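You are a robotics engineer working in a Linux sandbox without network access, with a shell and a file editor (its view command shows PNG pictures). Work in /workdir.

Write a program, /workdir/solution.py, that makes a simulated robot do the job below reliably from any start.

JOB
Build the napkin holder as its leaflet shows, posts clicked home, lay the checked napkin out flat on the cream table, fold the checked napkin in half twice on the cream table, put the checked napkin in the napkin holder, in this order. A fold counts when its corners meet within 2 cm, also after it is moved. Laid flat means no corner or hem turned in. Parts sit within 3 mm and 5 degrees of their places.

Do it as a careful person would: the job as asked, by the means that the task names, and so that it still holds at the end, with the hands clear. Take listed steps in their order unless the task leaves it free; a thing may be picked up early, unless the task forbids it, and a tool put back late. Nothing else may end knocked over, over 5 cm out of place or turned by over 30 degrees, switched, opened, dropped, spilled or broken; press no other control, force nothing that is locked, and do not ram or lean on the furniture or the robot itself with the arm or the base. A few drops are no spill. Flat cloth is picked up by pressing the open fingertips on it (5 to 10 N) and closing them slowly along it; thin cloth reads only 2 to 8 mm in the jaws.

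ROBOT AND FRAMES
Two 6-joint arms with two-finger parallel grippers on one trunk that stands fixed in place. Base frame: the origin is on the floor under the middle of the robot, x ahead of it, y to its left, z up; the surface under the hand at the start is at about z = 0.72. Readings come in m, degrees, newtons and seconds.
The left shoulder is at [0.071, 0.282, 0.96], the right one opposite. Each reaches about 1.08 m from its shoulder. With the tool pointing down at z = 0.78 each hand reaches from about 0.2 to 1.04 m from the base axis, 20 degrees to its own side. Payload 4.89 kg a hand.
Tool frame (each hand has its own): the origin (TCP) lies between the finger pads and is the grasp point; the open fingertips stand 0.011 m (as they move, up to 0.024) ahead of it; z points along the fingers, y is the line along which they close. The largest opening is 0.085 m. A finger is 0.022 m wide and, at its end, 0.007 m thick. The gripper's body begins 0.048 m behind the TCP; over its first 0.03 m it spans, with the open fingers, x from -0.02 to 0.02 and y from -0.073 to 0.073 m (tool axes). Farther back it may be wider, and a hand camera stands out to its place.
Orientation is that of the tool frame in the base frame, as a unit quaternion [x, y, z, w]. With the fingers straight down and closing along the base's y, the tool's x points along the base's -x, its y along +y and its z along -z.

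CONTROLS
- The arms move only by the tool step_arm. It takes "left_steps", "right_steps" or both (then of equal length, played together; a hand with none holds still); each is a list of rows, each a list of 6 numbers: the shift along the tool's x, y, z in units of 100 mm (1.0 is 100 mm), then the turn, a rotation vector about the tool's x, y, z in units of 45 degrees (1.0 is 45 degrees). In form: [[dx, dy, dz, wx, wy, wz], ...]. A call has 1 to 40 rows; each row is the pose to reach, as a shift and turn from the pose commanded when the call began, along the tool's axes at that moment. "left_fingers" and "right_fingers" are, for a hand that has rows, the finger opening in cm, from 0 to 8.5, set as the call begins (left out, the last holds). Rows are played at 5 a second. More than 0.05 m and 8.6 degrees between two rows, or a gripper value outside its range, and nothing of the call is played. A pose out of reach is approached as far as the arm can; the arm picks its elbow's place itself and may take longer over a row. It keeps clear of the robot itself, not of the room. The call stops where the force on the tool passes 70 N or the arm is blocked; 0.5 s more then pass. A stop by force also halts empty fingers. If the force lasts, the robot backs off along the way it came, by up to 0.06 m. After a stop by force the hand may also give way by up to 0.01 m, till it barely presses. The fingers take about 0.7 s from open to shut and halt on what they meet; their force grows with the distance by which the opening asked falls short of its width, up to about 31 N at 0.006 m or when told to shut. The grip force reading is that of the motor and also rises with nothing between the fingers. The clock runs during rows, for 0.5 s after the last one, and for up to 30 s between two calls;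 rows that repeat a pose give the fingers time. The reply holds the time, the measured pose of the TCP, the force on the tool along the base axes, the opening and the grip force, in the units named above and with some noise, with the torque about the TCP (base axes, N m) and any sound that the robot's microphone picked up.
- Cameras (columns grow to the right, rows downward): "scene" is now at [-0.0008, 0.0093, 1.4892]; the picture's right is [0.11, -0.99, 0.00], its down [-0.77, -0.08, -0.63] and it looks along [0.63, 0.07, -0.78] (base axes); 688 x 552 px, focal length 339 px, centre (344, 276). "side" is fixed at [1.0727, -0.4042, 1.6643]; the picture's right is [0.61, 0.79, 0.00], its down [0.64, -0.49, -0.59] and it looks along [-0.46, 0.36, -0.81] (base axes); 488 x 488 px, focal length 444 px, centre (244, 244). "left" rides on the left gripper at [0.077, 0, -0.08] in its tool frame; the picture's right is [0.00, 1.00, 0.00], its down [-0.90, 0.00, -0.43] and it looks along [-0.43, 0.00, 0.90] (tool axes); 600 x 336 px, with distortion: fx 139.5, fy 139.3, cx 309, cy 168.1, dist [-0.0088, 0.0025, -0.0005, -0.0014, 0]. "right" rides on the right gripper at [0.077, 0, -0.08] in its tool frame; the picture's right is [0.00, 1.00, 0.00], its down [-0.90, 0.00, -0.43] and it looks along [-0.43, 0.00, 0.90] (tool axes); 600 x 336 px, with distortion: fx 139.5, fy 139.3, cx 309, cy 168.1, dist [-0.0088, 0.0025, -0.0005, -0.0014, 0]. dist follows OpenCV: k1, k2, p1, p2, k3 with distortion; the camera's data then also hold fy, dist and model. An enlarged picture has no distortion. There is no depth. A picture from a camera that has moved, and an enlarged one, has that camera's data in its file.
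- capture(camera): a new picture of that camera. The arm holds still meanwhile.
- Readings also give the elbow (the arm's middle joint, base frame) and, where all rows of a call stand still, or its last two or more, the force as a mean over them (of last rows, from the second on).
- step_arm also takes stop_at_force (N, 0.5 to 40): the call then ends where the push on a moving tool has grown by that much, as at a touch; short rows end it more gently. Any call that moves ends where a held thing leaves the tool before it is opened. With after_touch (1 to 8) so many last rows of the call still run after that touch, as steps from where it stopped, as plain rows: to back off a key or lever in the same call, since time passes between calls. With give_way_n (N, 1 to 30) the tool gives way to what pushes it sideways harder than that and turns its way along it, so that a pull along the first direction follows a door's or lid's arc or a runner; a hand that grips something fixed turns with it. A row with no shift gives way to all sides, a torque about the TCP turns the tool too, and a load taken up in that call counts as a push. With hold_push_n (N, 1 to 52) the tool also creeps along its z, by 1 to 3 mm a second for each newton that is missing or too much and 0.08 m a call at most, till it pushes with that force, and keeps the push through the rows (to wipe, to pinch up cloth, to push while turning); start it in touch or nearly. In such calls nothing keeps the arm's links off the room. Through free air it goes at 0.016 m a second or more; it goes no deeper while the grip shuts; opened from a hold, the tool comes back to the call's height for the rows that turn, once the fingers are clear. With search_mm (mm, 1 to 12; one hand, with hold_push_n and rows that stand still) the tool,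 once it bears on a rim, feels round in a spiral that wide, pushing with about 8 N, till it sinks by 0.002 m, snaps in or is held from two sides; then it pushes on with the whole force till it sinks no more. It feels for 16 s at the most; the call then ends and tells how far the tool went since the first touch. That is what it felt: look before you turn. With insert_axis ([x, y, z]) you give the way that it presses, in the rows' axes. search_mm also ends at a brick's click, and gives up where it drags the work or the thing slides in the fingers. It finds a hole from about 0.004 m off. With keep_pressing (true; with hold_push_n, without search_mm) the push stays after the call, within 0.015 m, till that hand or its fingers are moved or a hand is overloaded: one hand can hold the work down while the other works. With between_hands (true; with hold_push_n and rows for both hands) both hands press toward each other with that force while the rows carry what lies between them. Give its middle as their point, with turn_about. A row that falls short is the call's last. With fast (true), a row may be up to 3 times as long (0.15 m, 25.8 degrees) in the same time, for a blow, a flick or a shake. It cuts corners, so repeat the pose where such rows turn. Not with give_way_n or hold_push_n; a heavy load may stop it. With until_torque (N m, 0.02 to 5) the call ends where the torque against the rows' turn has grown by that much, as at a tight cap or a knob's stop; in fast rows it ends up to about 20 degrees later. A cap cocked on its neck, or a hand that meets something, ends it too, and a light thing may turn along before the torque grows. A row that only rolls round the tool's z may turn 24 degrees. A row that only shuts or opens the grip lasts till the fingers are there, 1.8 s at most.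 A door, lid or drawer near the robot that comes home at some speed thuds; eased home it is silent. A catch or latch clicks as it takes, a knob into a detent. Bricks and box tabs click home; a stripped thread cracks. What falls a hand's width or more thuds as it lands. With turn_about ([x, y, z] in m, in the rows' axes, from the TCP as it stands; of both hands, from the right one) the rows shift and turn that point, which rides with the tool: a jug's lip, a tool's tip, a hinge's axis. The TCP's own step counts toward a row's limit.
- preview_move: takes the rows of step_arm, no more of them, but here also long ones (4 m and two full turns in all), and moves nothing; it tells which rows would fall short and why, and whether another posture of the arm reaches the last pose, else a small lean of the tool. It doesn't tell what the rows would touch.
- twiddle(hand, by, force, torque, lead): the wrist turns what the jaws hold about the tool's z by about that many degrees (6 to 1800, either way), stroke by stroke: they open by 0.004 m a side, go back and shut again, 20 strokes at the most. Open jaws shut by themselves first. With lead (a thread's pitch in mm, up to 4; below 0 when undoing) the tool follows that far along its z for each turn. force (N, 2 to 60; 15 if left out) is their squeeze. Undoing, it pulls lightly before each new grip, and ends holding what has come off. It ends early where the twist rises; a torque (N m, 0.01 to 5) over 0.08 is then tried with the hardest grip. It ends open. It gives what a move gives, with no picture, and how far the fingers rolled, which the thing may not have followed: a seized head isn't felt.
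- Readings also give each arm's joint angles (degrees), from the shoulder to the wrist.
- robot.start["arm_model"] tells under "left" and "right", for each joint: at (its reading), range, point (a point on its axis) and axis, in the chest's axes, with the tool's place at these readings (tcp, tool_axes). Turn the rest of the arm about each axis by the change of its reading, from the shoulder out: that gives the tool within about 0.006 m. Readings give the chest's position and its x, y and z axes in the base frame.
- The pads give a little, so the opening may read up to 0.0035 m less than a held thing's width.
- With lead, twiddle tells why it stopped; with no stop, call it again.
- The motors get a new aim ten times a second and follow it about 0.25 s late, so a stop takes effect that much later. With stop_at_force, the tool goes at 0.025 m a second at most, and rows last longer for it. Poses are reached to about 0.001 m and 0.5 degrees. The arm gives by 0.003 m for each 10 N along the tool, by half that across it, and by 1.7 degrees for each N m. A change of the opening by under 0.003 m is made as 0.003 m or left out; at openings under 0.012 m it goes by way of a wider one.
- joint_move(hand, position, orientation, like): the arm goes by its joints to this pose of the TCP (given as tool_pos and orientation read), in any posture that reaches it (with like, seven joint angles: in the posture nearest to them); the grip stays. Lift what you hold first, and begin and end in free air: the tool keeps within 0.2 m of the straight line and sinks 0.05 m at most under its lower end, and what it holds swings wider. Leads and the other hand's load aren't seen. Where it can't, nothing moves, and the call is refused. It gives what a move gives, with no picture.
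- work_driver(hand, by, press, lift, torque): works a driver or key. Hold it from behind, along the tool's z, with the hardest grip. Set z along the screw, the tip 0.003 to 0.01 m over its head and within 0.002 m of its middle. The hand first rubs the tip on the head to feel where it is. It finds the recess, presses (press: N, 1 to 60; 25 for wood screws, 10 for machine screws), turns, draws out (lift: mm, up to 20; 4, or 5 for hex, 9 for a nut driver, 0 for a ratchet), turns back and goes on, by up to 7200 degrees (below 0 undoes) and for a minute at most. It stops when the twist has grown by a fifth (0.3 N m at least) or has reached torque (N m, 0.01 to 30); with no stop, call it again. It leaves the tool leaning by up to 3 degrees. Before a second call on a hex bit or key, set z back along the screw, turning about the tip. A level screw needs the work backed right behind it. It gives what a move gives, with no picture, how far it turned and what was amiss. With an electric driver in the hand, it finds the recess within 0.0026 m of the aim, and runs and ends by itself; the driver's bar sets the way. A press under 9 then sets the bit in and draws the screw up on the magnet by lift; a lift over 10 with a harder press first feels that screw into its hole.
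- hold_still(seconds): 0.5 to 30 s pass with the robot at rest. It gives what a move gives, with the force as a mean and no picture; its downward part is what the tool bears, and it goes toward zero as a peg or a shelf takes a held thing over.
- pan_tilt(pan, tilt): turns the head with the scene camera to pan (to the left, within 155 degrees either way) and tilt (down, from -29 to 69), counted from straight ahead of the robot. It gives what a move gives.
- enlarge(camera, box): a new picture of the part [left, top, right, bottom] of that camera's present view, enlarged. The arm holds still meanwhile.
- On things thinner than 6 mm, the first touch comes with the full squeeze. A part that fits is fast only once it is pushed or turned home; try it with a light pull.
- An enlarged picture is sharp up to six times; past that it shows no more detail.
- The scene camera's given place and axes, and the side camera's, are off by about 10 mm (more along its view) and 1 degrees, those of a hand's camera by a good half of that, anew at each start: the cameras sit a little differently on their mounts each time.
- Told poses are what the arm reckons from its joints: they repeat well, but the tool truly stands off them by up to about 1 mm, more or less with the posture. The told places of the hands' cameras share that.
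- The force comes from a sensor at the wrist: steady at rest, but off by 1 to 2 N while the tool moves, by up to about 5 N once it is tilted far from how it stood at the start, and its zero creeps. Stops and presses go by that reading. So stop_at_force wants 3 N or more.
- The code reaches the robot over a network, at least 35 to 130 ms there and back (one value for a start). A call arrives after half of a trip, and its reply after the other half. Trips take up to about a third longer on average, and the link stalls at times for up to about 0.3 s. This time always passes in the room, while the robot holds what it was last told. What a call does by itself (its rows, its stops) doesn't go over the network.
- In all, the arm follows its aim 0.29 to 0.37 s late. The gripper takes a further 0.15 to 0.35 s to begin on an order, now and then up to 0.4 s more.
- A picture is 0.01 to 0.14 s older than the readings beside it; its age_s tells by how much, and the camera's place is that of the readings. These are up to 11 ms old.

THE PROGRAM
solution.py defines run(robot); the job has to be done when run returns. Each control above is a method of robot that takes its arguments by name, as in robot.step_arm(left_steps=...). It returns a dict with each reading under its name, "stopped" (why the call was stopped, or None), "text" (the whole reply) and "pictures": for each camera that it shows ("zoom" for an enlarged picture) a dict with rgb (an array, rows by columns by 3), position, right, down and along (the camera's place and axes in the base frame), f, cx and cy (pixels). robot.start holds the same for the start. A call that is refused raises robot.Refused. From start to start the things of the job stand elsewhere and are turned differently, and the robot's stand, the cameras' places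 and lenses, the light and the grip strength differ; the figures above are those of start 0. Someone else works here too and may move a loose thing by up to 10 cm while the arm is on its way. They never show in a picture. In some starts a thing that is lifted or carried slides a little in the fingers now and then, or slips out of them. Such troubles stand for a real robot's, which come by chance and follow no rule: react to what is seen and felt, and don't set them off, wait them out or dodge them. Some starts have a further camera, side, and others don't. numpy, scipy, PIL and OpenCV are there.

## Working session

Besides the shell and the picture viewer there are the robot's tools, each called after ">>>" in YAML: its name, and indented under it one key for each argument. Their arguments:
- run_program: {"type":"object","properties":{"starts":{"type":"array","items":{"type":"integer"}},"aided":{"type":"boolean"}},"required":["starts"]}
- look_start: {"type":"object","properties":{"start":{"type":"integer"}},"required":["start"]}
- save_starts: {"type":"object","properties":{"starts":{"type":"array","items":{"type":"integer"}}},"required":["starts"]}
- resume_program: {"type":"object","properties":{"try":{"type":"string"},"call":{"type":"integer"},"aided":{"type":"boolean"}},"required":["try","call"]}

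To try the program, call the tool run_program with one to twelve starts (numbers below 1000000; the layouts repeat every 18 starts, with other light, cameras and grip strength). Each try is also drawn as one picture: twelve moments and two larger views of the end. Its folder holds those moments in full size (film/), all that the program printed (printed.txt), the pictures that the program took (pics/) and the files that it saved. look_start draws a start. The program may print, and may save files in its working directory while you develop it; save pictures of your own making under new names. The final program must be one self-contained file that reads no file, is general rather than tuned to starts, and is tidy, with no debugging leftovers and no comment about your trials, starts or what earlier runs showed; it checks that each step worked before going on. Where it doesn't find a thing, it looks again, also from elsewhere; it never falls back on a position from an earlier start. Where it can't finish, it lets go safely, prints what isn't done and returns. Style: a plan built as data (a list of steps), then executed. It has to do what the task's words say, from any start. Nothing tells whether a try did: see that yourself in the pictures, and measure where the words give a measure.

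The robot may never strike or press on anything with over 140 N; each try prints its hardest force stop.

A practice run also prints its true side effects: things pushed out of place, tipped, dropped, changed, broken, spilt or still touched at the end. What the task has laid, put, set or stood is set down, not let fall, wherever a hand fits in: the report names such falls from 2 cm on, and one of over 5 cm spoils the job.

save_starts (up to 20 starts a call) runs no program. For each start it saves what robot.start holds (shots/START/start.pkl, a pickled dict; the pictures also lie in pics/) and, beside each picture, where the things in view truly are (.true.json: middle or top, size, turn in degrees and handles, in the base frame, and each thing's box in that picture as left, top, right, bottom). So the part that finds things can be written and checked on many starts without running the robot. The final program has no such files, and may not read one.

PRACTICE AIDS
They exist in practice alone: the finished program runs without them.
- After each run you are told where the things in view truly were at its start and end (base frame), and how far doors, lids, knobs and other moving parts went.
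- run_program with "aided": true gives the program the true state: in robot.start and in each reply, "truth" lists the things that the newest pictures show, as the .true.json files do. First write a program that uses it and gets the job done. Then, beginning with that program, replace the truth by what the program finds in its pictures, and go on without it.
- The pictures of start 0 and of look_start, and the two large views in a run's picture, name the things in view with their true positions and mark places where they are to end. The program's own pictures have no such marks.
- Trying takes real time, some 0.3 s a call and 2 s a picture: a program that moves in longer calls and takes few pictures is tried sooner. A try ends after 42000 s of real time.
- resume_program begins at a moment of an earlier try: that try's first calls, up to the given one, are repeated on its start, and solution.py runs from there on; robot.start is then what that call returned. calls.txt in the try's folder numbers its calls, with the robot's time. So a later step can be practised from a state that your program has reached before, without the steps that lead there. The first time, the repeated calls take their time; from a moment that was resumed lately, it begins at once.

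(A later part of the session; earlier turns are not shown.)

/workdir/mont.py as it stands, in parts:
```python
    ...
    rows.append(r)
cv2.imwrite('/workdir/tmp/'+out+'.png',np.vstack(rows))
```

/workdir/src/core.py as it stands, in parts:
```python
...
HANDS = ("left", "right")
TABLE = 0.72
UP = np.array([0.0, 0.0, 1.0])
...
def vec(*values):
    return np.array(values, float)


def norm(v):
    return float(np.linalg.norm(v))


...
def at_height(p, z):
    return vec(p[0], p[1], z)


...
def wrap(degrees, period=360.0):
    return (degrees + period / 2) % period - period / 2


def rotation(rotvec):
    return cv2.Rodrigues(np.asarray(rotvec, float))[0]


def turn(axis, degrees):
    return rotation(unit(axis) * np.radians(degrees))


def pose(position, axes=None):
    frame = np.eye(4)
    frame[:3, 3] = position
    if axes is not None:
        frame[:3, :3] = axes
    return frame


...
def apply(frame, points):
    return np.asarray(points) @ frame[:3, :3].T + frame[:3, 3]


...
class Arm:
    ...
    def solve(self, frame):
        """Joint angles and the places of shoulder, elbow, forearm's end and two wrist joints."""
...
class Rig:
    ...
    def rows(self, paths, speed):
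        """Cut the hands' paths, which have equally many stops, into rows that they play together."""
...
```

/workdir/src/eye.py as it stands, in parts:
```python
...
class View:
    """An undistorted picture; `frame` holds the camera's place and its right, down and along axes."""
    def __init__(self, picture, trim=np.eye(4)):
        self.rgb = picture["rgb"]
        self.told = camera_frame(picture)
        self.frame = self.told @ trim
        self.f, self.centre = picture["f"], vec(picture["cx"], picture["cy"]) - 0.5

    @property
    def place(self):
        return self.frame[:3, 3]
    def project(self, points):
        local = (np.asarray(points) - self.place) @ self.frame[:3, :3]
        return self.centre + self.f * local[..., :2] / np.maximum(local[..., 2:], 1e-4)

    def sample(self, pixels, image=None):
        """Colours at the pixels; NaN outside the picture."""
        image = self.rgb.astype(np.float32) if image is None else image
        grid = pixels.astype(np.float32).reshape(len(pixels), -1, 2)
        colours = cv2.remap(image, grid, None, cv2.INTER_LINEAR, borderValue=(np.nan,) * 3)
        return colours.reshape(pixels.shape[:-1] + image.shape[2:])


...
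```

>>> run_program:
  starts: [13,7,2,11,14,0,17,9]
  aided: true

```text
start 13: the program ran to its end; ended at 59 s after 40 calls; force stops 0; side effects: none; picture: runs/016_start13/film.png
truly, at the start (base frame, m): oak slat middle [0.737, 0.072, 0.736], turned -90.0 degrees; oak slat middle [0.691, 0.088, 0.736], turned -86.0 degrees; oak slat middle [0.927, -0.212, 0.736], turned -176.0 degrees; oak slat middle [0.916, -0.137, 0.736], turned 167.0 degrees; grooved post middle [0.754, -0.136, 0.744], turned -85.0 degrees; grooved post middle [0.742, -0.278, 0.735], turned -118.0 degrees; grooved post middle [0.748, -0.334, 0.735], turned 35.0 degrees; grooved post middle [0.674, -0.138, 0.735], turned 145.0 degrees; checked napkin middle [0.894, 0.387, 0.741], its own corners [[0.839, 0.386, 0.723], [0.945, 0.301, 0.722], [0.872, 0.421, 0.758], [0.827, 0.497, 0.721]], 17% lying open; cream table top [0.985, -0.27, 0.72], turned -90.0 degrees; napkin holder top [0.89, 0.045, 0.732], turned -90.0 degrees
truly, at the end (base frame, m): oak slat middle [0.737, 0.072, 0.736], turned -90.0 degrees; oak slat middle [0.691, 0.088, 0.736], turned -86.0 degrees; oak slat middle [0.927, -0.212, 0.736], turned -176.0 degrees; oak slat middle [0.916, -0.137, 0.736], turned 167.0 degrees; grooved post middle [0.72, -0.186, 0.744], turned -82.0 degrees; grooved post middle [0.742, -0.278, 0.735], turned -118.0 degrees; grooved post middle [0.748, -0.334, 0.735], turned 35.0 degrees; grooved post middle [0.674, -0.138, 0.735], turned 145.0 degrees; checked napkin middle [0.894, 0.387, 0.741], its own corners [[0.839, 0.386, 0.723], [0.945, 0.301, 0.722], [0.872, 0.421, 0.758], [0.827, 0.497, 0.721]], 17% lying open; cream table top [0.985, -0.27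, 0.72], turned -90.0 degrees; napkin holder top [0.89, 0.045, 0.732], turned -90.0 degrees; napkin holder middle [0.89, 0.045, 0.73], turned -90.0 degrees; napkin holder leaflet middle [1.192, -0.222, 0.853], turned -95.0 degrees
[('full', (332, 600)), ('mid', (332, 600)), ('base', (332, 600)), ('base', (332, 600)), ('base', (332, 600)), ('base', (332, 600))] 20 49.332863569259644

start 7: the program ran to its end; ended at 52 s after 36 calls; force stops 0; side effects: none; picture: runs/016_start7/film.png
truly, at the start (base frame, m): oak slat middle [0.28, -0.111, 0.736], turned -94.0 degrees; oak slat middle [0.234, -0.118, 0.736], turned 96.0 degrees; oak slat middle [0.431, -0.274, 0.736], turned -1.0 degrees; oak slat middle [0.463, -0.315, 0.736], turned 0.0 degrees; grooved post middle [0.349, -0.465, 0.735], turned 113.0 degrees; grooved post middle [0.281, -0.339, 0.735], turned -110.0 degrees; grooved post middle [0.453, -0.394, 0.735], turned -45.0 degrees; grooved post middle [0.252, -0.271, 0.735], turned 173.0 degrees; checked napkin middle [0.447, 0.315, 0.741], its own corners [[0.399, 0.328, 0.722], [0.473, 0.229, 0.721], [0.461, 0.373, 0.746], [0.404, 0.431, 0.722]], 21% lying open; cream table top [0.535, -0.42, 0.72], turned -90.0 degrees; napkin holder top [0.44, -0.105, 0.732], turned -90.0 degrees; napkin holder leaflet middle [0.684, -0.355, 0.853], turned -91.0 degrees; napkin holder middle [0.44, -0.105, 0.73], turned -90.0 degrees
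truly, at the end (base frame, m): oak slat middle [0.28, -0.111, 0.736], turned -94.0 degrees; oak slat middle [0.234, -0.118, 0.736], turned 96.0 degrees; oak slat middle [0.431, -0.274, 0.736], turned -1.0 degrees; oak slat middle [0.463, -0.315, 0.736], turned 0.0 degrees; grooved post middle [0.349, -0.465, 0.735], turned 113.0 degrees; grooved post middle [0.281, -0.339, 0.735], turned -110.0 degrees; grooved post middle [0.453, -0.394, 0.735], turned -45.0 degrees; grooved post middle [0.252, -0.271, 0.735], turned 173.0 degrees; checked napkin middle [0.447, 0.315, 0.741], its own corners [[0.399, 0.328, 0.722], [0.473, 0.229, 0.721], [0.461, 0.373, 0.746], [0.404, 0.431, 0.722]], 21% lying open; cream table top [0.535, -0.42, 0.72], turned -90.0 degrees; napkin holder top [0.44, -0.105, 0.732], turned -90.0 degrees; napkin holder middle [0.44, -0.105, 0.73], turned -90.0 degrees; napkin holder leaflet middle [0.684, -0.355, 0.853], turned -91.0 degrees; child t-shirt middle [0.457, -0.85, 0.742], its own corners (two of the hem, then the upper outer ends) [[0.407, -0.873, 0.723], [0.461, -0.844, 0.722], [0.49, -0.912, 0.721], [0.413, -0.735, 0.722]], the middle of its top edge [0.502, -0.815, 0.722], 22% lying open
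[('full', (332, 600)), ('mid', (332, 600)), ('base', (332, 600)), ('base', (332, 600)), ('base', (332, 600)), ('base', (332, 600))] 18 41.4359393119812

start 2: the program ran to its end; ended at 65 s after 40 calls; force stops 0; side effects: none; picture: runs/016_start2/film.png
truly, at the start (base frame, m): oak slat middle [0.673, 0.055, 0.736], turned -97.0 degrees; oak slat middle [0.618, -0.005, 0.736], turned -94.0 degrees; oak slat middle [0.863, -0.12, 0.736], turned 0.0 degrees; oak slat middle [0.962, -0.248, 0.736], turned 127.0 degrees; grooved post middle [0.741, -0.319, 0.735], turned 112.0 degrees; grooved post middle [0.656, -0.28, 0.735], turned -30.0 degrees; grooved post middle [0.768, -0.171, 0.735], turned 94.0 degrees; grooved post middle [0.853, -0.263, 0.735], turned 158.0 degrees; checked napkin middle [0.893, 0.466, 0.739], its own corners [[0.841, 0.461, 0.738], [0.896, 0.364, 0.723], [0.904, 0.504, 0.756], [0.843, 0.587, 0.721]], 22% lying open; cream table top [0.935, -0.27, 0.72], turned -90.0 degrees; napkin holder top [0.84, 0.045, 0.732], turned -90.0 degrees; napkin holder middle [0.84, 0.045, 0.73], turned -90.0 degrees
truly, at the end (base frame, m): oak slat middle [0.673, 0.055, 0.736], turned -97.0 degrees; oak slat middle [0.618, -0.005, 0.736], turned -94.0 degrees; oak slat middle [0.863, -0.12, 0.736], turned 0.0 degrees; oak slat middle [0.962, -0.248, 0.736], turned 127.0 degrees; grooved post middle [0.741, -0.319, 0.735], turned 112.0 degrees; grooved post middle [0.656, -0.28, 0.735], turned -30.0 degrees; grooved post middle [0.768, -0.171, 0.735], turned 94.0 degrees; grooved post middle [0.853, -0.263, 0.735], turned 158.0 degrees; checked napkin middle [0.893, 0.466, 0.739], its own corners [[0.841, 0.461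, 0.738], [0.896, 0.364, 0.723], [0.904, 0.504, 0.756], [0.843, 0.587, 0.721]], 22% lying open; cream table top [0.935, -0.27, 0.72], turned -90.0 degrees; napkin holder top [0.84, 0.045, 0.732], turned -90.0 degrees; napkin holder middle [0.84, 0.045, 0.73], turned -90.0 degrees; napkin holder leaflet middle [1.15, -0.268, 0.853], turned -88.0 degrees
[('full', (332, 600)), ('mid', (332, 600)), ('base', (332, 600)), ('base', (332, 600)), ('base', (332, 600)), ('base', (332, 600))] 20 52.03375601768494

start 11: the program ran to its end; ended at 69 s after 40 calls; force stops 0; side effects: none; picture: runs/016_start11/film.png
truly, at the start (base frame, m): oak slat middle [0.658, -0.175, 0.736], turned -89.0 degrees; oak slat middle [0.62, -0.31, 0.736], turned -91.0 degrees; oak slat middle [0.843, -0.386, 0.736], turned 10.0 degrees; oak slat middle [0.838, -0.555, 0.736], turned -152.0 degrees; grooved post middle [0.665, -0.618, 0.735], turned -56.0 degrees; grooved post middle [0.702, -0.53, 0.735], turned 2.0 degrees; grooved post middle [0.791, -0.447, 0.744], turned -85.0 degrees; grooved post middle [0.692, -0.428, 0.735], turned 23.0 degrees; checked napkin middle [0.856, 0.144, 0.743], its own corners [[0.797, 0.176, 0.723], [0.845, 0.055, 0.723], [0.957, 0.051, 0.721], [0.863, 0.279, 0.721]], 25% lying open; cream table top [0.935, -0.52, 0.72], turned -90.0 degrees; napkin holder top [0.84, -0.205, 0.732], turned -90.0 degrees
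truly, at the end (base frame, m): oak slat middle [0.658, -0.175, 0.736], turned -89.0 degrees; oak slat middle [0.62, -0.31, 0.736], turned -91.0 degrees; oak slat middle [0.843, -0.386, 0.736], turned 10.0 degrees; oak slat middle [0.838, -0.555, 0.736], turned -152.0 degrees; grooved post middle [0.665, -0.618, 0.735], turned -56.0 degrees; grooved post middle [0.702, -0.53, 0.735], turned 2.0 degrees; grooved post middle [0.791, -0.447, 0.744], turned -85.0 degrees; grooved post middle [0.692, -0.428, 0.735], turned 23.0 degrees; checked napkin middle [0.856, 0.144, 0.743], its own corners [[0.797, 0.176, 0.723], [0.845, 0.055, 0.723], [0.957, 0.051, 0.721], [0.863, 0.279, 0.721]], 25% lying open; cream table top [0.935, -0.52, 0.72], turned -90.0 degrees; napkin holder top [0.84, -0.205, 0.732], turned -90.0 degrees; napkin holder middle [0.84, -0.205, 0.73], turned -90.0 degrees; napkin holder leaflet middle [1.098, -0.38, 0.853], turned -87.0 degrees
[('full', (332, 600)), ('mid', (332, 600)), ('base', (332, 600)), ('base', (332, 600)), ('base', (332, 600)), ('base', (332, 600))] 20 53.461761713027954

start 14: the program ran to its end; ended at 64 s after 40 calls; force stops 0; side effects: none; picture: runs/016_start14/film.png
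truly, at the start (base frame, m): oak slat middle [0.44, -0.432, 0.736], turned -89.0 degrees; oak slat middle [0.396, -0.439, 0.736], turned -95.0 degrees; oak slat middle [0.568, -0.67, 0.736], turned -180.0 degrees; oak slat middle [0.652, -0.802, 0.736], turned -26.0 degrees; grooved post middle [0.495, -0.866, 0.735], turned -134.0 degrees; grooved post middle [0.382, -0.745, 0.735], turned 87.0 degrees; grooved post middle [0.414, -0.668, 0.735], turned -66.0 degrees; grooved post middle [0.49, -0.771, 0.735], turned 56.0 degrees; checked napkin middle [0.57, -0.096, 0.745], its own corners [[0.505, -0.086, 0.723], [0.595, -0.186, 0.726], [0.684, -0.106, 0.721], [0.544, 0.03, 0.722]], 24% lying open; cream table top [0.685, -0.77, 0.72], turned -90.0 degrees; napkin holder top [0.59, -0.455, 0.732], turned -90.0 degrees; shutter rail middle [0.625, 0.36, 0.816], turned -90.0 degrees
truly, at the end (base frame, m): oak slat middle [0.44, -0.432, 0.736], turned -89.0 degrees; oak slat middle [0.396, -0.439, 0.736], turned -95.0 degrees; oak slat middle [0.568, -0.67, 0.736], turned -180.0 degrees; oak slat middle [0.652, -0.802, 0.736], turned -26.0 degrees; grooved post middle [0.495, -0.866, 0.735], turned -134.0 degrees; grooved post middle [0.382, -0.745, 0.735], turned 87.0 degrees; grooved post middle [0.414, -0.668, 0.735], turned -66.0 degrees; grooved post middle [0.49, -0.771, 0.735], turned 56.0 degrees; checked napkin middle [0.57, -0.096, 0.745], its own corners [[0.505, -0.086, 0.723], [0.595, -0.186, 0.726], [0.684, -0.106, 0.721], [0.544, 0.03, 0.722]], 24% lying open; cream table top [0.685, -0.77, 0.72], turned -90.0 degrees; napkin holder top [0.59, -0.455, 0.732], turned -90.0 degrees; napkin holder middle [0.59, -0.455, 0.73], turned -90.0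 degrees; napkin holder leaflet middle [0.897, -0.614, 0.853], turned -95.0 degrees
[('full', (332, 600)), ('mid', (332, 600)), ('base', (332, 600)), ('base', (332, 600)), ('base', (332, 600)), ('base', (332, 600))] 20 51.83163118362427

start 0: the program ran to its end; ended at 69 s after 40 calls; force stops 0; side effects: none; picture: runs/016_start0/film.png
truly, at the start (base frame, m): oak slat middle [0.523, 0.045, 0.736], turned -90.0 degrees; oak slat middle [0.489, 0.169, 0.736], turned 90.0 degrees; oak slat middle [0.637, -0.116, 0.736], turned 5.0 degrees; oak slat middle [0.701, -0.163, 0.736], turned 0.0 degrees; grooved post middle [0.59, -0.237, 0.735], turned -113.0 degrees; grooved post middle [0.461, -0.015, 0.735], turned 156.0 degrees; grooved post middle [0.803, -0.245, 0.735], turned -52.0 degrees; grooved post middle [0.522, -0.323, 0.735], turned 99.0 degrees; checked napkin middle [0.646, 0.419, 0.742], its own corners [[0.589, 0.449, 0.721], [0.632, 0.322, 0.725], [0.679, 0.314, 0.747], [0.668, 0.551, 0.721]], 24% lying open; cream table top [0.785, -0.27, 0.72], turned -90.0 degrees; napkin holder top [0.671, 0.046, 0.732], turned 89.0 degrees; napkin holder middle [0.671, 0.046, 0.73], turned 89.0 degrees
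truly, at the end (base frame, m): oak slat middle [0.523, 0.045, 0.736], turned -90.0 degrees; oak slat middle [0.489, 0.169, 0.736], turned 90.0 degrees; oak slat middle [0.637, -0.116, 0.736], turned 5.0 degrees; oak slat middle [0.701, -0.163, 0.736], turned 0.0 degrees; grooved post middle [0.59, -0.237, 0.735], turned -113.0 degrees; grooved post middle [0.461, -0.015, 0.735], turned 156.0 degrees; grooved post middle [0.803, -0.245, 0.735], turned -52.0 degrees; grooved post middle [0.522, -0.323, 0.735], turned 99.0 degrees; checked napkin middle [0.646, 0.419, 0.742], its own corners [[0.589, 0.449, 0.721], [0.632, 0.322, 0.725], [0.679, 0.314, 0.747], [0.668, 0.551, 0.721]], 24% lying open; cream table top [0.785, -0.27, 0.72], turned -90.0 degrees; napkin holder top [0.671, 0.046, 0.732], turned 89.0 degrees; napkin holder middle [0.671, 0.046, 0.73], turned 89.0 degrees; napkin holder leaflet middle [0.974, -0.224, 0.853], turned -97.0 degrees
[('full', (332, 600)), ('mid', (332, 600)), ('base', (332, 600)), ('base', (332, 600)), ('base', (332, 600)), ('base', (332, 600))] 20 55.3858380317688

start 17: the program ran to its end; ended at 60 s after 40 calls; force stops 0; side effects: none; picture: runs/016_start17/film.png
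truly, at the start (base frame, m): oak slat middle [0.572, 0.032, 0.736], turned -93.0 degrees; oak slat middle [0.522, 0.031, 0.736], turned -88.0 degrees; oak slat middle [0.754, -0.173, 0.736], turned 4.0 degrees; oak slat middle [0.737, -0.322, 0.736], turned 163.0 degrees; grooved post middle [0.778, -0.244, 0.735], turned 4.0 degrees; grooved post middle [0.54, -0.166, 0.735], turned 39.0 degrees; grooved post middle [0.649, -0.24, 0.744], turned -77.0 degrees; grooved post middle [0.541, -0.312, 0.735], turned -130.0 degrees; checked napkin middle [0.707, 0.383, 0.74], its own corners [[0.657, 0.366, 0.732], [0.755, 0.291, 0.722], [0.669, 0.362, 0.759], [0.631, 0.48, 0.721]], 17% lying open; cream table top [0.835, -0.32, 0.72], turned -90.0 degrees; napkin holder top [0.74, -0.005, 0.732], turned -90.0 degrees; napkin holder leaflet middle [0.999, -0.226, 0.853], turned -87.0 degrees; napkin holder middle [0.74, -0.005, 0.73], turned -90.0 degrees
truly, at the end (base frame, m): oak slat middle [0.572, 0.032, 0.736], turned -93.0 degrees; oak slat middle [0.522, 0.031, 0.736], turned -88.0 degrees; oak slat middle [0.754, -0.173, 0.736], turned 4.0 degrees; oak slat middle [0.737, -0.322, 0.736], turned 163.0 degrees; grooved post middle [0.778, -0.244, 0.735], turned 4.0 degrees; grooved post middle [0.54, -0.166, 0.735], turned 39.0 degrees; grooved post middle [0.649, -0.24, 0.744], turned -77.0 degrees; grooved post middle [0.541, -0.312, 0.735], turned -130.0 degrees; checked napkin middle [0.707, 0.383, 0.74], its own corners [[0.657, 0.366, 0.732], [0.755, 0.291, 0.722], [0.669, 0.362, 0.759], [0.631, 0.48, 0.721]], 17% lying open; cream table top [0.835, -0.32, 0.72], turned -90.0 degrees; napkin holder top [0.74, -0.005, 0.732], turned -90.0 degrees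; napkin holder middle [0.74, -0.005, 0.73], turned -90.0 degrees; napkin holder leaflet middle [0.999, -0.226, 0.853], turned -87.0 degrees
[('full', (332, 600)), ('mid', (332, 600)), ('base', (332, 600)), ('base', (332, 600)), ('base', (332, 600)), ('base', (332, 600))] 20 50.402196407318115

start 9: the program ran to its end; ended at 62 s after 40 calls; force stops 0; side effects: none; picture: runs/016_start9/film.png
truly, at the start (base frame, m): oak slat middle [0.331, 0.16, 0.736], turned 90.0 degrees; oak slat middle [0.282, 0.166, 0.736], turned -102.0 degrees; oak slat middle [0.518, -0.016, 0.736], turned 4.0 degrees; oak slat middle [0.513, -0.129, 0.736], turned 29.0 degrees; grooved post middle [0.407, -0.273, 0.735], turned 31.0 degrees; grooved post middle [0.356, -0.192, 0.735], turned -154.0 degrees; grooved post middle [0.325, -0.008, 0.735], turned -26.0 degrees; grooved post middle [0.323, -0.083, 0.735], turned 136.0 degrees; checked napkin middle [0.484, 0.549, 0.739], its own corners [[0.437, 0.563, 0.731], [0.495, 0.455, 0.724], [0.521, 0.632, 0.739], [0.471, 0.677, 0.721]], 17% lying open; cream table top [0.585, -0.17, 0.72], turned -90.0 degrees; napkin holder top [0.49, 0.145, 0.732], turned -90.0 degrees; napkin holder leaflet middle [0.784, -0.056, 0.853], turned -81.0 degrees; napkin holder middle [0.49, 0.145, 0.73], turned -90.0 degrees
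truly, at the end (base frame, m): oak slat middle [0.331, 0.16, 0.736], turned 90.0 degrees; oak slat middle [0.282, 0.166, 0.736], turned -102.0 degrees; oak slat middle [0.518, -0.016, 0.736], turned 4.0 degrees; oak slat middle [0.513, -0.129, 0.736], turned 29.0 degrees; grooved post middle [0.407, -0.273, 0.735], turned 31.0 degrees; grooved post middle [0.356, -0.192, 0.735], turned -154.0 degrees; grooved post middle [0.325, -0.008, 0.735], turned -26.0 degrees; grooved post middle [0.323, -0.083, 0.735], turned 136.0 degrees; checked napkin middle [0.484, 0.549, 0.739], its own corners [[0.437, 0.563, 0.731], [0.495, 0.455, 0.724], [0.521, 0.632, 0.739], [0.471, 0.677, 0.721]], 17% lying open; cream table top [0.585, -0.17, 0.72], turned -90.0 degrees; napkin holder top [0.49, 0.145, 0.732], turned -90.0 degrees; napkin holder middle [0.49, 0.145, 0.73], turned -90.0 degrees; napkin holder leaflet middle [0.784, -0.056, 0.853], turned -81.0 degrees
[('full', (332, 600)), ('mid', (332, 600)), ('base', (332, 600)), ('base', (332, 600)), ('base', (332, 600)), ('base', (332, 600))] 20 52.07554292678833
```

```bash
cd /workdir; cat > lib.py <<'E'
"""dev: load src modules into one namespace"""
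import pickle,glob,sys,time
def load(*names):
    g={'__name__':'sol'}
    for n in names: exec(compile(open(f'/workdir/src/{n}.py').read(),n+'.py','exec'),g)
    return g
def sheet(ims,cols,out,sc=1.0,labels=None):
    import cv2,numpy as np
    L=[]
    for k,i in enumerate(ims):
        i=np.nan_to_num(np.asarray(i)).clip(0,255).astype(np.uint8)
        if i.ndim==2: i=np.dstack([i]*3)
        i=cv2.resize(np.ascontiguousarray(i[:,:,::-1]),None,fx=sc,fy=sc,interpolation=cv2.INTER_AREA)
        if labels: cv2.putText(i,str(labels[k]),(3,12),0,0.42,(0,0,255),1)
        L.append(i)
    W=max(i.shape[1] for i in L); rows=[]
    for k in range(0,len(L),cols):
        g=L[k:k+cols]; H=max(i.shape[0] for i in g); r=np.zeros((H,W*cols,3),np.uint8)
        for j,i in enumerate(g): r[:i.shape[0],j*W:j*W+i.shape[1]]=i
        rows.append(r)
    cv2.imwrite('/workdir/tmp/'+out+'.png',np.vstack(rows))
def survey():
    return {int(f.split('start')[1].split('/')[0]):pickle.load(open(f,'rb')) for f in sorted(glob.glob('/workdir/runs/016_*/data.pkl'))}
E
python3 - <<'E'
from lib import *
D=survey()
ims=[];lab=[]
for s,d in D.items():
    for x in [x for x in d['data'] if x['tag']=='post'][:3]:
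        ims.append(x['pic']['rgb'][:,100:500]); lab.append(s)
sheet(ims,6,'a',0.6,lab)
ims=[];lab=[]
for s in (13,0,14):
    for x in [x for x in D[s]['data'] if x['tag'] in('base','parts','slat')][1:12:2]:
        ims.append(x['pic']['rgb']); lab.append((s,x['tag'],x['hand']))
sheet(ims,3,'b',0.7,lab)
E
```

```text
(no output)
```

View /workdir/tmp/a.png

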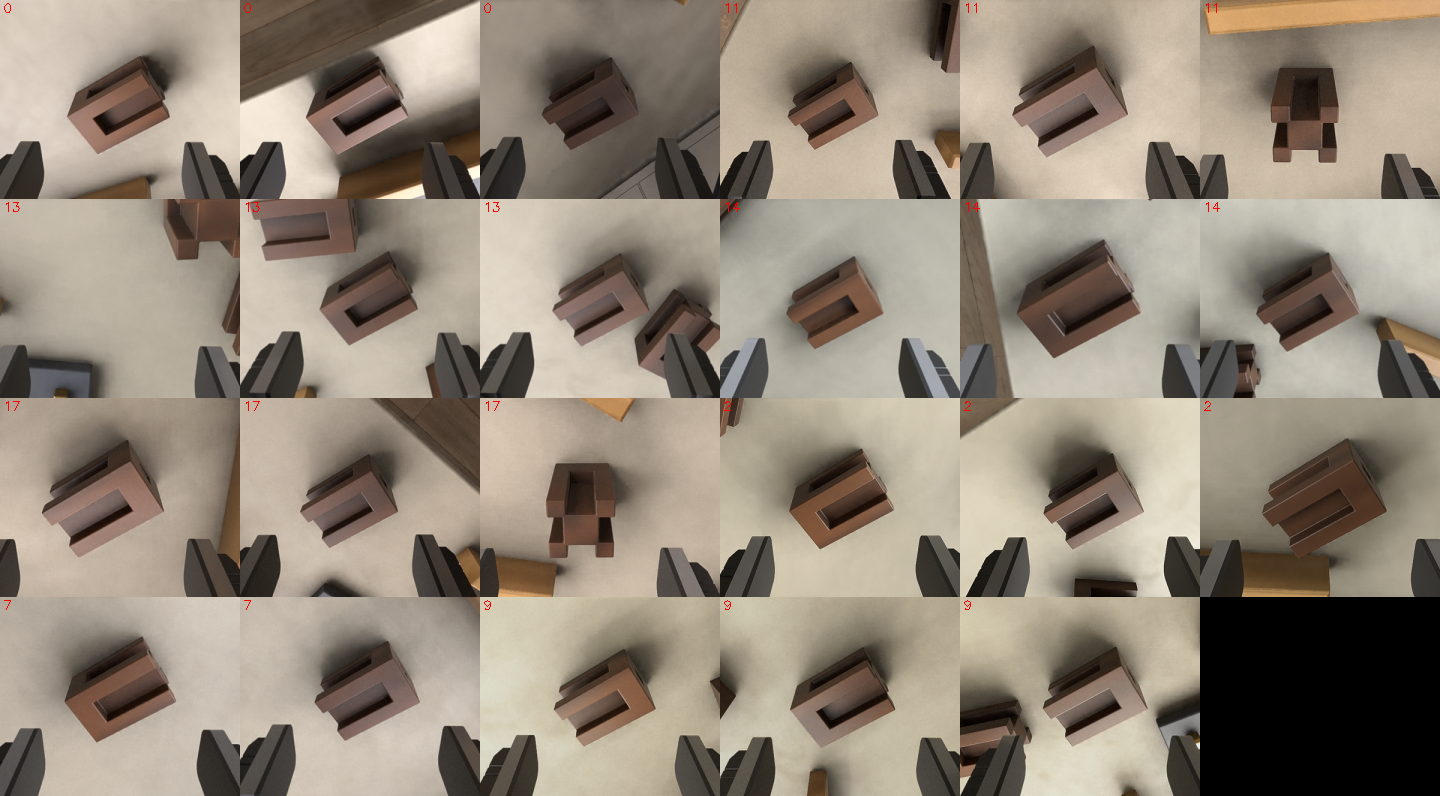

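View /workdir/tmp/b.png

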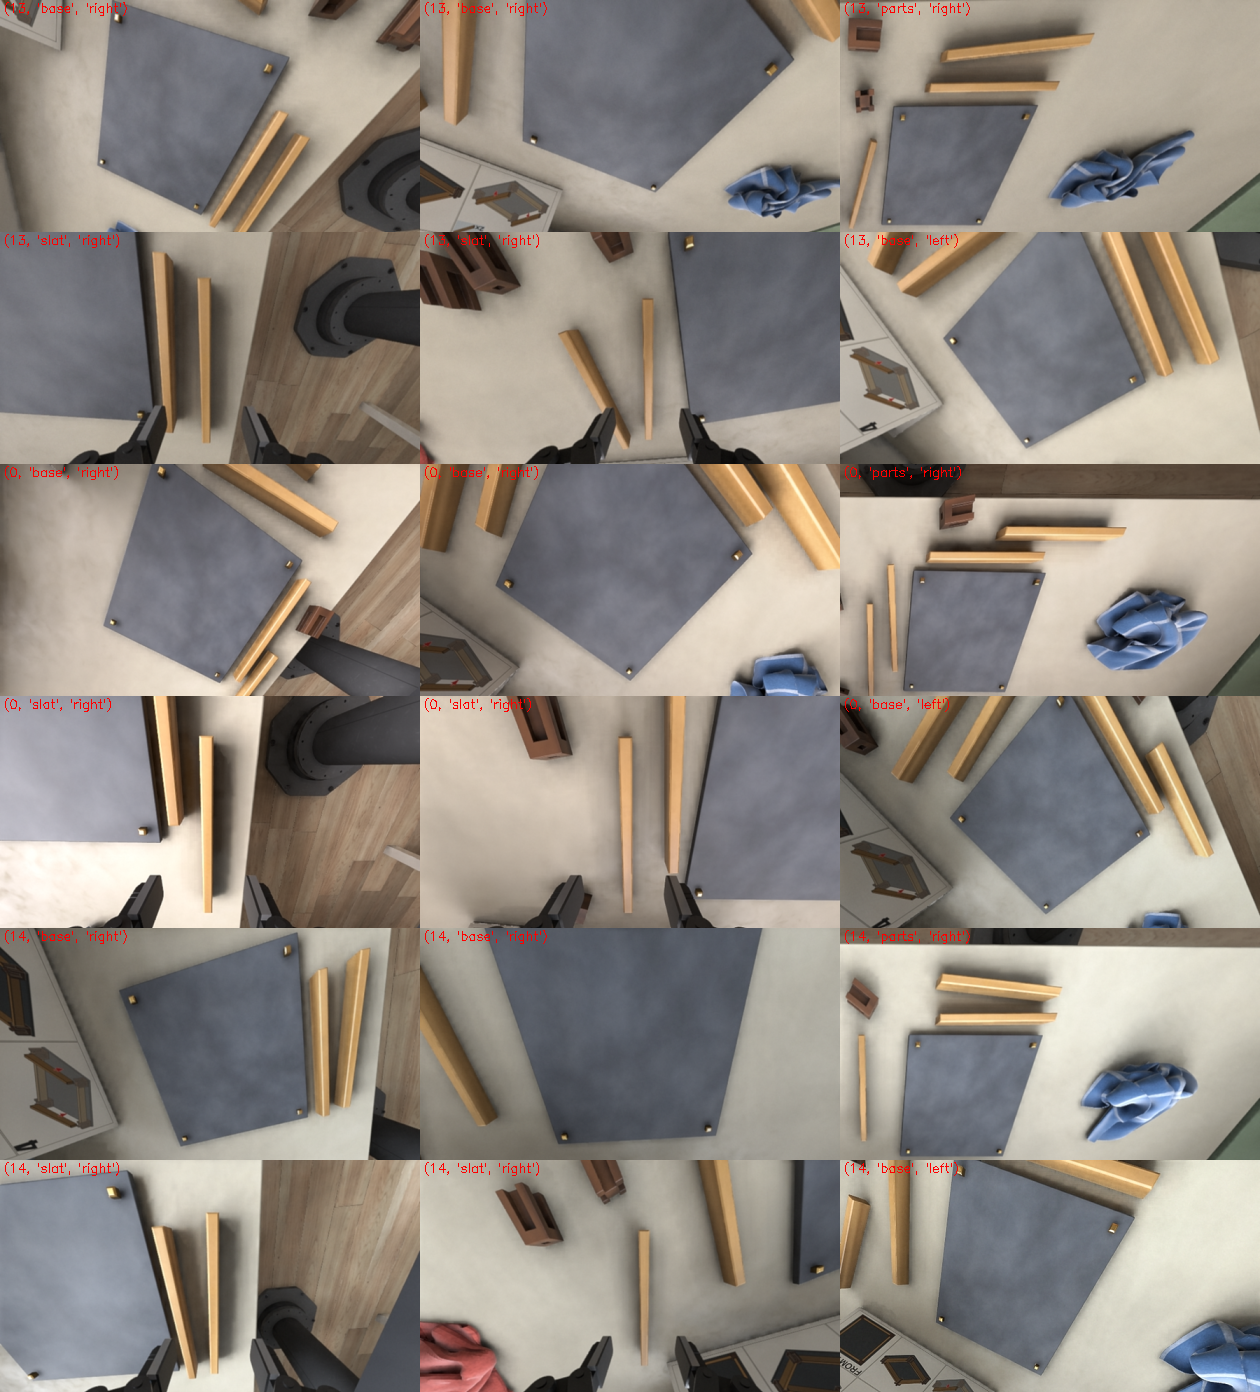

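```bash
cd /workdir
cat > src/fit.py <<'E'


# ---------------------------------------------------------------- shapes and their edges

SIGNS = np.array(list(itertools.product((-1, 1), repeat=3)), float)


def blocked(points, eye, boxes):
    """Which points have one of the boxes, rows of (middle, half size), between them and the eye?"""
    ray = (eye - points)[:, None] + 1e-12
    near = (boxes[:, :3] - points[:, None]) / ray
    reach = (boxes[:, 3:] - 2e-4) / np.abs(ray)
    return (np.maximum((near - reach).max(2), 0) < np.minimum((near + reach).min(2), 1)).any(1)


class Shape:
    """A rigid thing made of boxes, with points along its creases."""

    def __init__(self, boxes):
        self.boxes = np.array(boxes, float)
        corners = (self.boxes[:, None, :3] + self.boxes[:, None, 3:] * SIGNS).reshape(-1, 3)
        self.middle, self.half = (corners.max(0) + corners.min(0)) / 2, np.ptp(corners, axis=0) / 2
        self.corners = self.middle + self.half * SIGNS
        points, runs = [], []
        for box, axis in itertools.product(self.boxes, range(3)):
            run, u, v = np.roll(np.eye(3), -axis, 0)
            length = 2 * box[3 + axis] - 0.003
            steps = np.linspace(-length / 2, length / 2, int(np.clip(length / 0.002, 3, 24)))
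            for a, b in itertools.product((-1, 1), repeat=2):
                line = box[:3] + (a * u + b * v) * box[3:] + steps[:, None] * run
                filled = sum(self.holds(line + (c * u + d * v) * 1e-4).astype(int)
                             for c, d in itertools.product((-1, 1), repeat=2))
                points += list(line[filled % 2 == 1])
                runs += [run] * int((filled % 2).sum())
        self.points, self.runs = np.array(points), np.array(runs)

    def holds(self, points):
        return (np.abs(points[:, None] - self.boxes[:, :3]) < self.boxes[:, 3:]).all(2).any(1)


def edge_offsets(view, pixels, normals, span):
    """How far along its normal each pixel lies from the best edge within `span`, and that edge's strength."""
    steps = np.arange(-span - 2, span + 2.1, 0.5)
    runs = normals[:, ::-1] * (1, -1)
    profile = sum(view.sample(pixels[:, None] + steps[:, None] * normals[:, None] + k * runs[:, None], view.logs)
                  for k in (-1.5, 0, 1.5)) / 3
    slope = np.nan_to_num(np.linalg.norm(profile[:, 4:] - profile[:, :-4], axis=2))
    steps = steps[2:-2]
    peak = (slope[:, 1:-1] >= slope[:, :-2]) & (slope[:, 1:-1] > slope[:, 2:])
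    merit = np.minimum(slope[:, 1:-1], 0.6) * peak * np.exp(-(steps[1:-1] / span) ** 2)
    best, rows = merit.argmax(1) + 1, np.arange(len(pixels))
    before, at, after = (slope[rows, best + k] for k in (-1, 0, 1))
    fine = (before - after) / np.minimum(2 * (before - 2 * at + after), -1e-6)
    return steps[best] + 0.5 * fine.clip(-1, 1), np.where(merit.max(1) > 0, at, 0)


def visible_edges(view, shape, frame, others):
    """The shape's edge points that the view shows, with their pixels and normals."""
    points = apply(frame, shape.points)
    pixels = view.project(points)
    runs = view.project(points + shape.runs @ frame[:3, :3].T * 1e-3) - pixels
    length = np.linalg.norm(runs, axis=1)
    shown = ((pixels > 3) & (pixels < vec(*view.rgb.shape[1::-1]) - 4)).all(1) & (length > 0.3 * np.median(length))
    for other, place in [(shape, frame), *others, *view.fingers]:
        back = np.linalg.inv(place)
        shown[shown] = ~blocked(apply(back, points[shown]), apply(back, view.place), other.boxes)
    return shape.points[shown], pixels[shown], runs[shown, ::-1] * (1, -1) / length[shown, None]


def fit_edges(views, shape, arrange, leeway, spans, others=()):
    """Find the values for which `arrange` (values -> the shape's frame, the cameras' trim) lays the shape's edges
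    on those in the views. `leeway` is the expected size of each value and `spans` the search widths in m.
    Returns the values and the share of the edges that match."""
    def arranged(values):
        frame, trim = arrange(values)
        for view in views:
            view.frame = view.frame if trim is None else view.told @ trim
        return frame

    def misses(values):
        frame = arranged(values)
        return np.concatenate([((view.project(apply(frame, points)) - goals) * normals).sum(1)
                               for view, (points, goals, normals) in zip(views, matches)])

    leeway, values = np.array(leeway, float), np.zeros(len(leeway))
    for span in spans:
        frame, matches, strengths, widths = arranged(values), [], [], []
        for view in views:
            points, pixels, normals = visible_edges(view, shape, frame, others)
            if len(points) < 12:
                return values, 0.0
            width = max(2.0, np.ceil(span * view.scale(apply(frame, shape.middle))))
            offsets, strength = edge_offsets(view, pixels, normals, width)
            matches.append((points, pixels + offsets[:, None] * normals, normals))
            strengths.append(strength)
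            widths.append(np.full(len(points), max(0.7, width / 4)))
        trust, widths = np.clip((np.concatenate(strengths) - 0.04) / 0.12, 0, 1), np.concatenate(widths)
        miss = misses(values)
        slopes = np.column_stack([(misses(values + step) - miss) * 100 for step in np.diag(leeway) / 100])
        change = np.zeros(len(values))
        for spread in (3, 1.5, 1, 1):
            weights = trust / (1 + ((miss + slopes @ change) / (spread * widths)) ** 2) ** 2 / widths ** 2 / 8
            change = -np.linalg.solve(slopes.T * weights @ slopes + np.eye(len(values)),
                                      slopes.T * weights @ miss + values / leeway)
        values = values + change * leeway
    return values, float(np.mean(trust * (np.abs(misses(values)) < 1.8 * widths)))


def slid(frame, values):
    """The frame, shifted on the table and turned about its own upright."""
    return pose(frame[:3, 3] + vec(values[0], values[1], 0), turn(UP, values[2]) @ frame[:3, :3])


def jolted(frame, values):
    return frame @ pose(values[:3], rotation(np.radians(values[3:6])))


def fit_flat(views, shape, frame, spans=(0.005, 0.003, 0.002, 0.001), others=()):
    values, share = fit_edges(views, shape, lambda v: (slid(frame, v), None), (0.01, 0.01, 10), spans, others)
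    return slid(frame, values), share


PITCH, PLATE_TOP = 0.112, TABLE + 0.012
PEGS = [vec(a, b, 0) * PITCH for a, b in ((1, 1), (-1, 1), (-1, -1), (1, -1))]
PLATE = Shape([(0, 0, -0.006, 0.127, 0.127, 0.006)] + [(x, y, 0.004, 0.004, 0.004, 0.004) for x, y, _ in PEGS])
POST = Shape([(0, 0, -0.017, 0.015, 0.015, 0.007), (0, 0, 0.007, 0.009, 0.009, 0.017)]
             + [(a * 0.01075, b * 0.01075, 0.007, 0.00425, 0.00425, 0.017) for a in (-1, 1) for b in (-1, 1)])
SLAT = Shape([(0, 0, 0, 0.1015, 0.006, 0.016)])
E
python3 - <<'E'
s=open('/workdir/src/eye.py').read()
s=s.replace('''        self.f, self.centre = picture["f"], vec(picture["cx"], picture["cy"]) - 0.5
''','''        self.f, self.centre = picture["f"], vec(picture["cx"], picture["cy"]) - 0.5
        self.logs = np.log(cv2.GaussianBlur(self.rgb.astype(np.float32), (0, 0), 0.7) + 12)
        self.fingers = []
''').replace('''    def sample(self''','''    def scale(self, point):
        """Pixels to the metre at that point."""
        return self.f / max((point - self.place) @ self.frame[:3, 2], 0.02)

    def sample(self''')
open('/workdir/src/eye.py','w').write(s)
E
cat > t1.py <<'E'
from lib import *
globals().update(load('core','eye','fit'))
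np.set_printoptions(precision=2,suppress=True,linewidth=160)
D=survey()
def draw(v,shape,frame,others=()):
    im=v.rgb.copy(); p,px,n=visible_edges(v,shape,frame,others)
    for q in px: cv2.circle(im,(int(round(q[0]*8)),int(round(q[1]*8))),6,(0,255,0),-1,cv2.LINE_AA,3)
    return im
TR={}
if __name__=='__main__':
  for s,d in D.items():
    t=[t for t in d['things'] if t['name']=='napkin holder'][0]
    B=pose(at_height(t['centre'],PLATE_TOP),turn(UP,wrap(t['yaw'],90)))
    for h in HANDS:
        vs=[View(x['pic']) for x in d['data'] if x['tag']=='base' and x['hand']==h]
        t0=time.time()
        v,sh=fit_edges(vs,PLATE,lambda v:(slid(B,v[6:]),jolted(np.eye(4),v)),[.005]*3+[.7]*3+[.01,.01,2],(.016,.012,.008,.005,.003,.002,.001,.001))
        TR[s,h]=jolted(np.eye(4),v)
        per=[fit_flat([w],PLATE,slid(B,v[6:]),(.002,.001,.001)) for w in vs]
        print(s,h,len(vs),v[:3]*1000,v[3:6],'base',v[6:8]*1000,round(v[8],2),'share',round(sh,2),'per-view',np.array([norm((p[0]-slid(B,v[6:]))[:2,3])*1000 for p in per]),round(time.time()-t0,2))
  pickle.dump(TR,open('tmp/trims.pkl','wb'))
E
python3 t1.py
```

```text
(no output)
```

```bash
cd /workdir; sed -i "s/    return g$/    del g['__name__']\n    return g/" lib.py; python3 t1.py
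```

```text
0 left 4 [-1.17 -0.77 -5.3 ] [0.35 0.02 0.01] base [ 1.68 -0.05] 0.17 share 0.84 per-view [0.12 0.05 0.06 0.51] 0.06
0 right 4 [ 3.96 -0.62 -2.46] [0.15 0.3  0.1 ] base [0.12 1.47] -0.15 share 0.84 per-view [0.15 0.06 0.16 0.21] 0.06
11 left 4 [-2.06  5.31 -3.51] [ 0.1  -0.43  0.62] base [-0.69  0.07] -0.24 share 0.84 per-view [0.19 0.23 0.15 0.34] 0.07
11 right 4 [  1.5   -1.49 -12.51] [ 0.22 -0.2   0.28] base [-0.1  -1.85] 0.14 share 0.81 per-view [0.1  0.12 0.12 0.17] 0.07
13 left 4 [ 0.26  4.8  -1.31] [-0.03  0.2   0.25] base [ 0.97 -0.1 ] -0.29 share 0.81 per-view [0.44 0.18 0.11 0.74] 0.07
13 right 4 [ 1.59  0.57 -4.86] [-0.61 -0.61 -0.54] base [1.15 1.39] 0.43 share 0.83 per-view [0.13 0.04 0.1  0.79] 0.07
14 left 4 [-1.53  2.96  2.69] [ 0.2  -0.77  0.38] base [0.17 0.15] -0.13 share 0.85 per-view [0.46 0.08 0.48 0.3 ] 0.07
14 right 4 [-0.22  0.73 -0.8 ] [ 0.12  0.56 -0.16] base [ 1.39 -2.3 ] 0.09 share 0.78 per-view [0.72 0.18 0.53 0.1 ] 0.07
17 left 4 [  2.79  -0.19 -11.24] [-0.27  0.08 -0.01] base [-0.85 -1.62] -0.27 share 0.83 per-view [0.56 0.08 0.12 0.21] 0.07
17 right 4 [ 3.86  0.53 -0.09] [0.18 0.41 0.28] base [ 1.19 -0.08] -0.32 share 0.81 per-view [0.21 0.14 0.11 0.06] 0.06
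2 left 4 [-1.59  0.33 -5.24] [-0.06  0.19 -0.16] base [ 0.26 -0.81] -0.02 share 0.59 per-view [0.69 0.38 0.73 0.25] 0.06
2 right 4 [-2.24  0.61  0.69] [-0.08  0.05 -0.27] base [1.4  0.21] 0.49 share 0.87 per-view [0.31 0.25 0.39 0.08] 0.07
7 left 4 [  1.78   4.2  -13.66] [-0.4   0.44 -0.  ] base [-1.03  0.87] -0.07 share 0.83 per-view [0.22 0.11 0.12 0.17] 0.07
7 right 4 [-3.28  2.9   9.19] [-0.35 -0.41 -0.05] base [-1.75  0.11] -0.53 share 0.82 per-view [0.27 0.15 0.1  0.15] 0.07
9 left 4 [-2.73 -1.34 -6.91] [-0.18 -0.08 -0.16] base [-1.06  0.53] -0.16 share 0.79 per-view [0.26 0.49 0.21 0.24] 0.07
9 right 4 [-4.64 -0.69  2.79] [-0.15 -0.04 -0.26] base [-2.13  0.13] 0.16 share 0.77 per-view [0.09 0.09 0.09 0.19] 0.06
```

```bash
cd /workdir; cat > t2.py <<'E'
from t1 import *
TR=pickle.load(open('tmp/trims.pkl','rb'))
ims=[]
for s,d in D.items():
    xs=[x for x in d['data'] if x['tag'] in('post','slat')]
    out=[]
    for x in xs:
        o=x['opening']; tip=0.019
        F=Shape([(0,a*(o/2+.0035),tip-.01875,.011,.0035,.01875) for a in(-1,1)])
        v=View(x['pic'],TR[s,'right'])
        val,sh=fit_edges([v],F,lambda q:(x['tool']@pose(q[:3]),None),[.003]*3,(.002,.0015,.001,.0005))
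        out.append(np.r_[val*1000,sh])
        if x is xs[1]: ims.append(draw(v,F,x['tool']@pose(val))[160:])
    print(s,o,np.median(out,0),np.std(out,0))
sheet(ims,2,'a',1.2)
E
python3 t2.py
```

```text
0 0.0603 [ 0.73 -0.43 -0.1   0.4 ] [1.2  0.34 0.78 0.25]
11 0.0599 [ 1.05 -0.87 -0.87  0.54] [0.59 0.71 0.99 0.16]
13 0.0599 [ 0.41  0.14 -0.22  0.4 ] [0.47 0.78 0.99 0.09]
14 0.0604 [ 0.42  0.16 -0.83  0.4 ] [0.73 0.95 1.06 0.15]
17 0.0604 [ 0.62 -0.51 -0.66  0.6 ] [1.44 0.5  0.86 0.23]
2 0.0598 [-0.71  0.42 -0.39  0.43] [0.89 1.13 0.9  0.23]
7 0.0604 [ 1.2  -0.97 -0.71  0.8 ] [0.97 1.05 0.82 0.18]
9 0.0603 [ 0.06  0.71 -0.73  0.72] [0.29 0.53 0.49 0.13]
```

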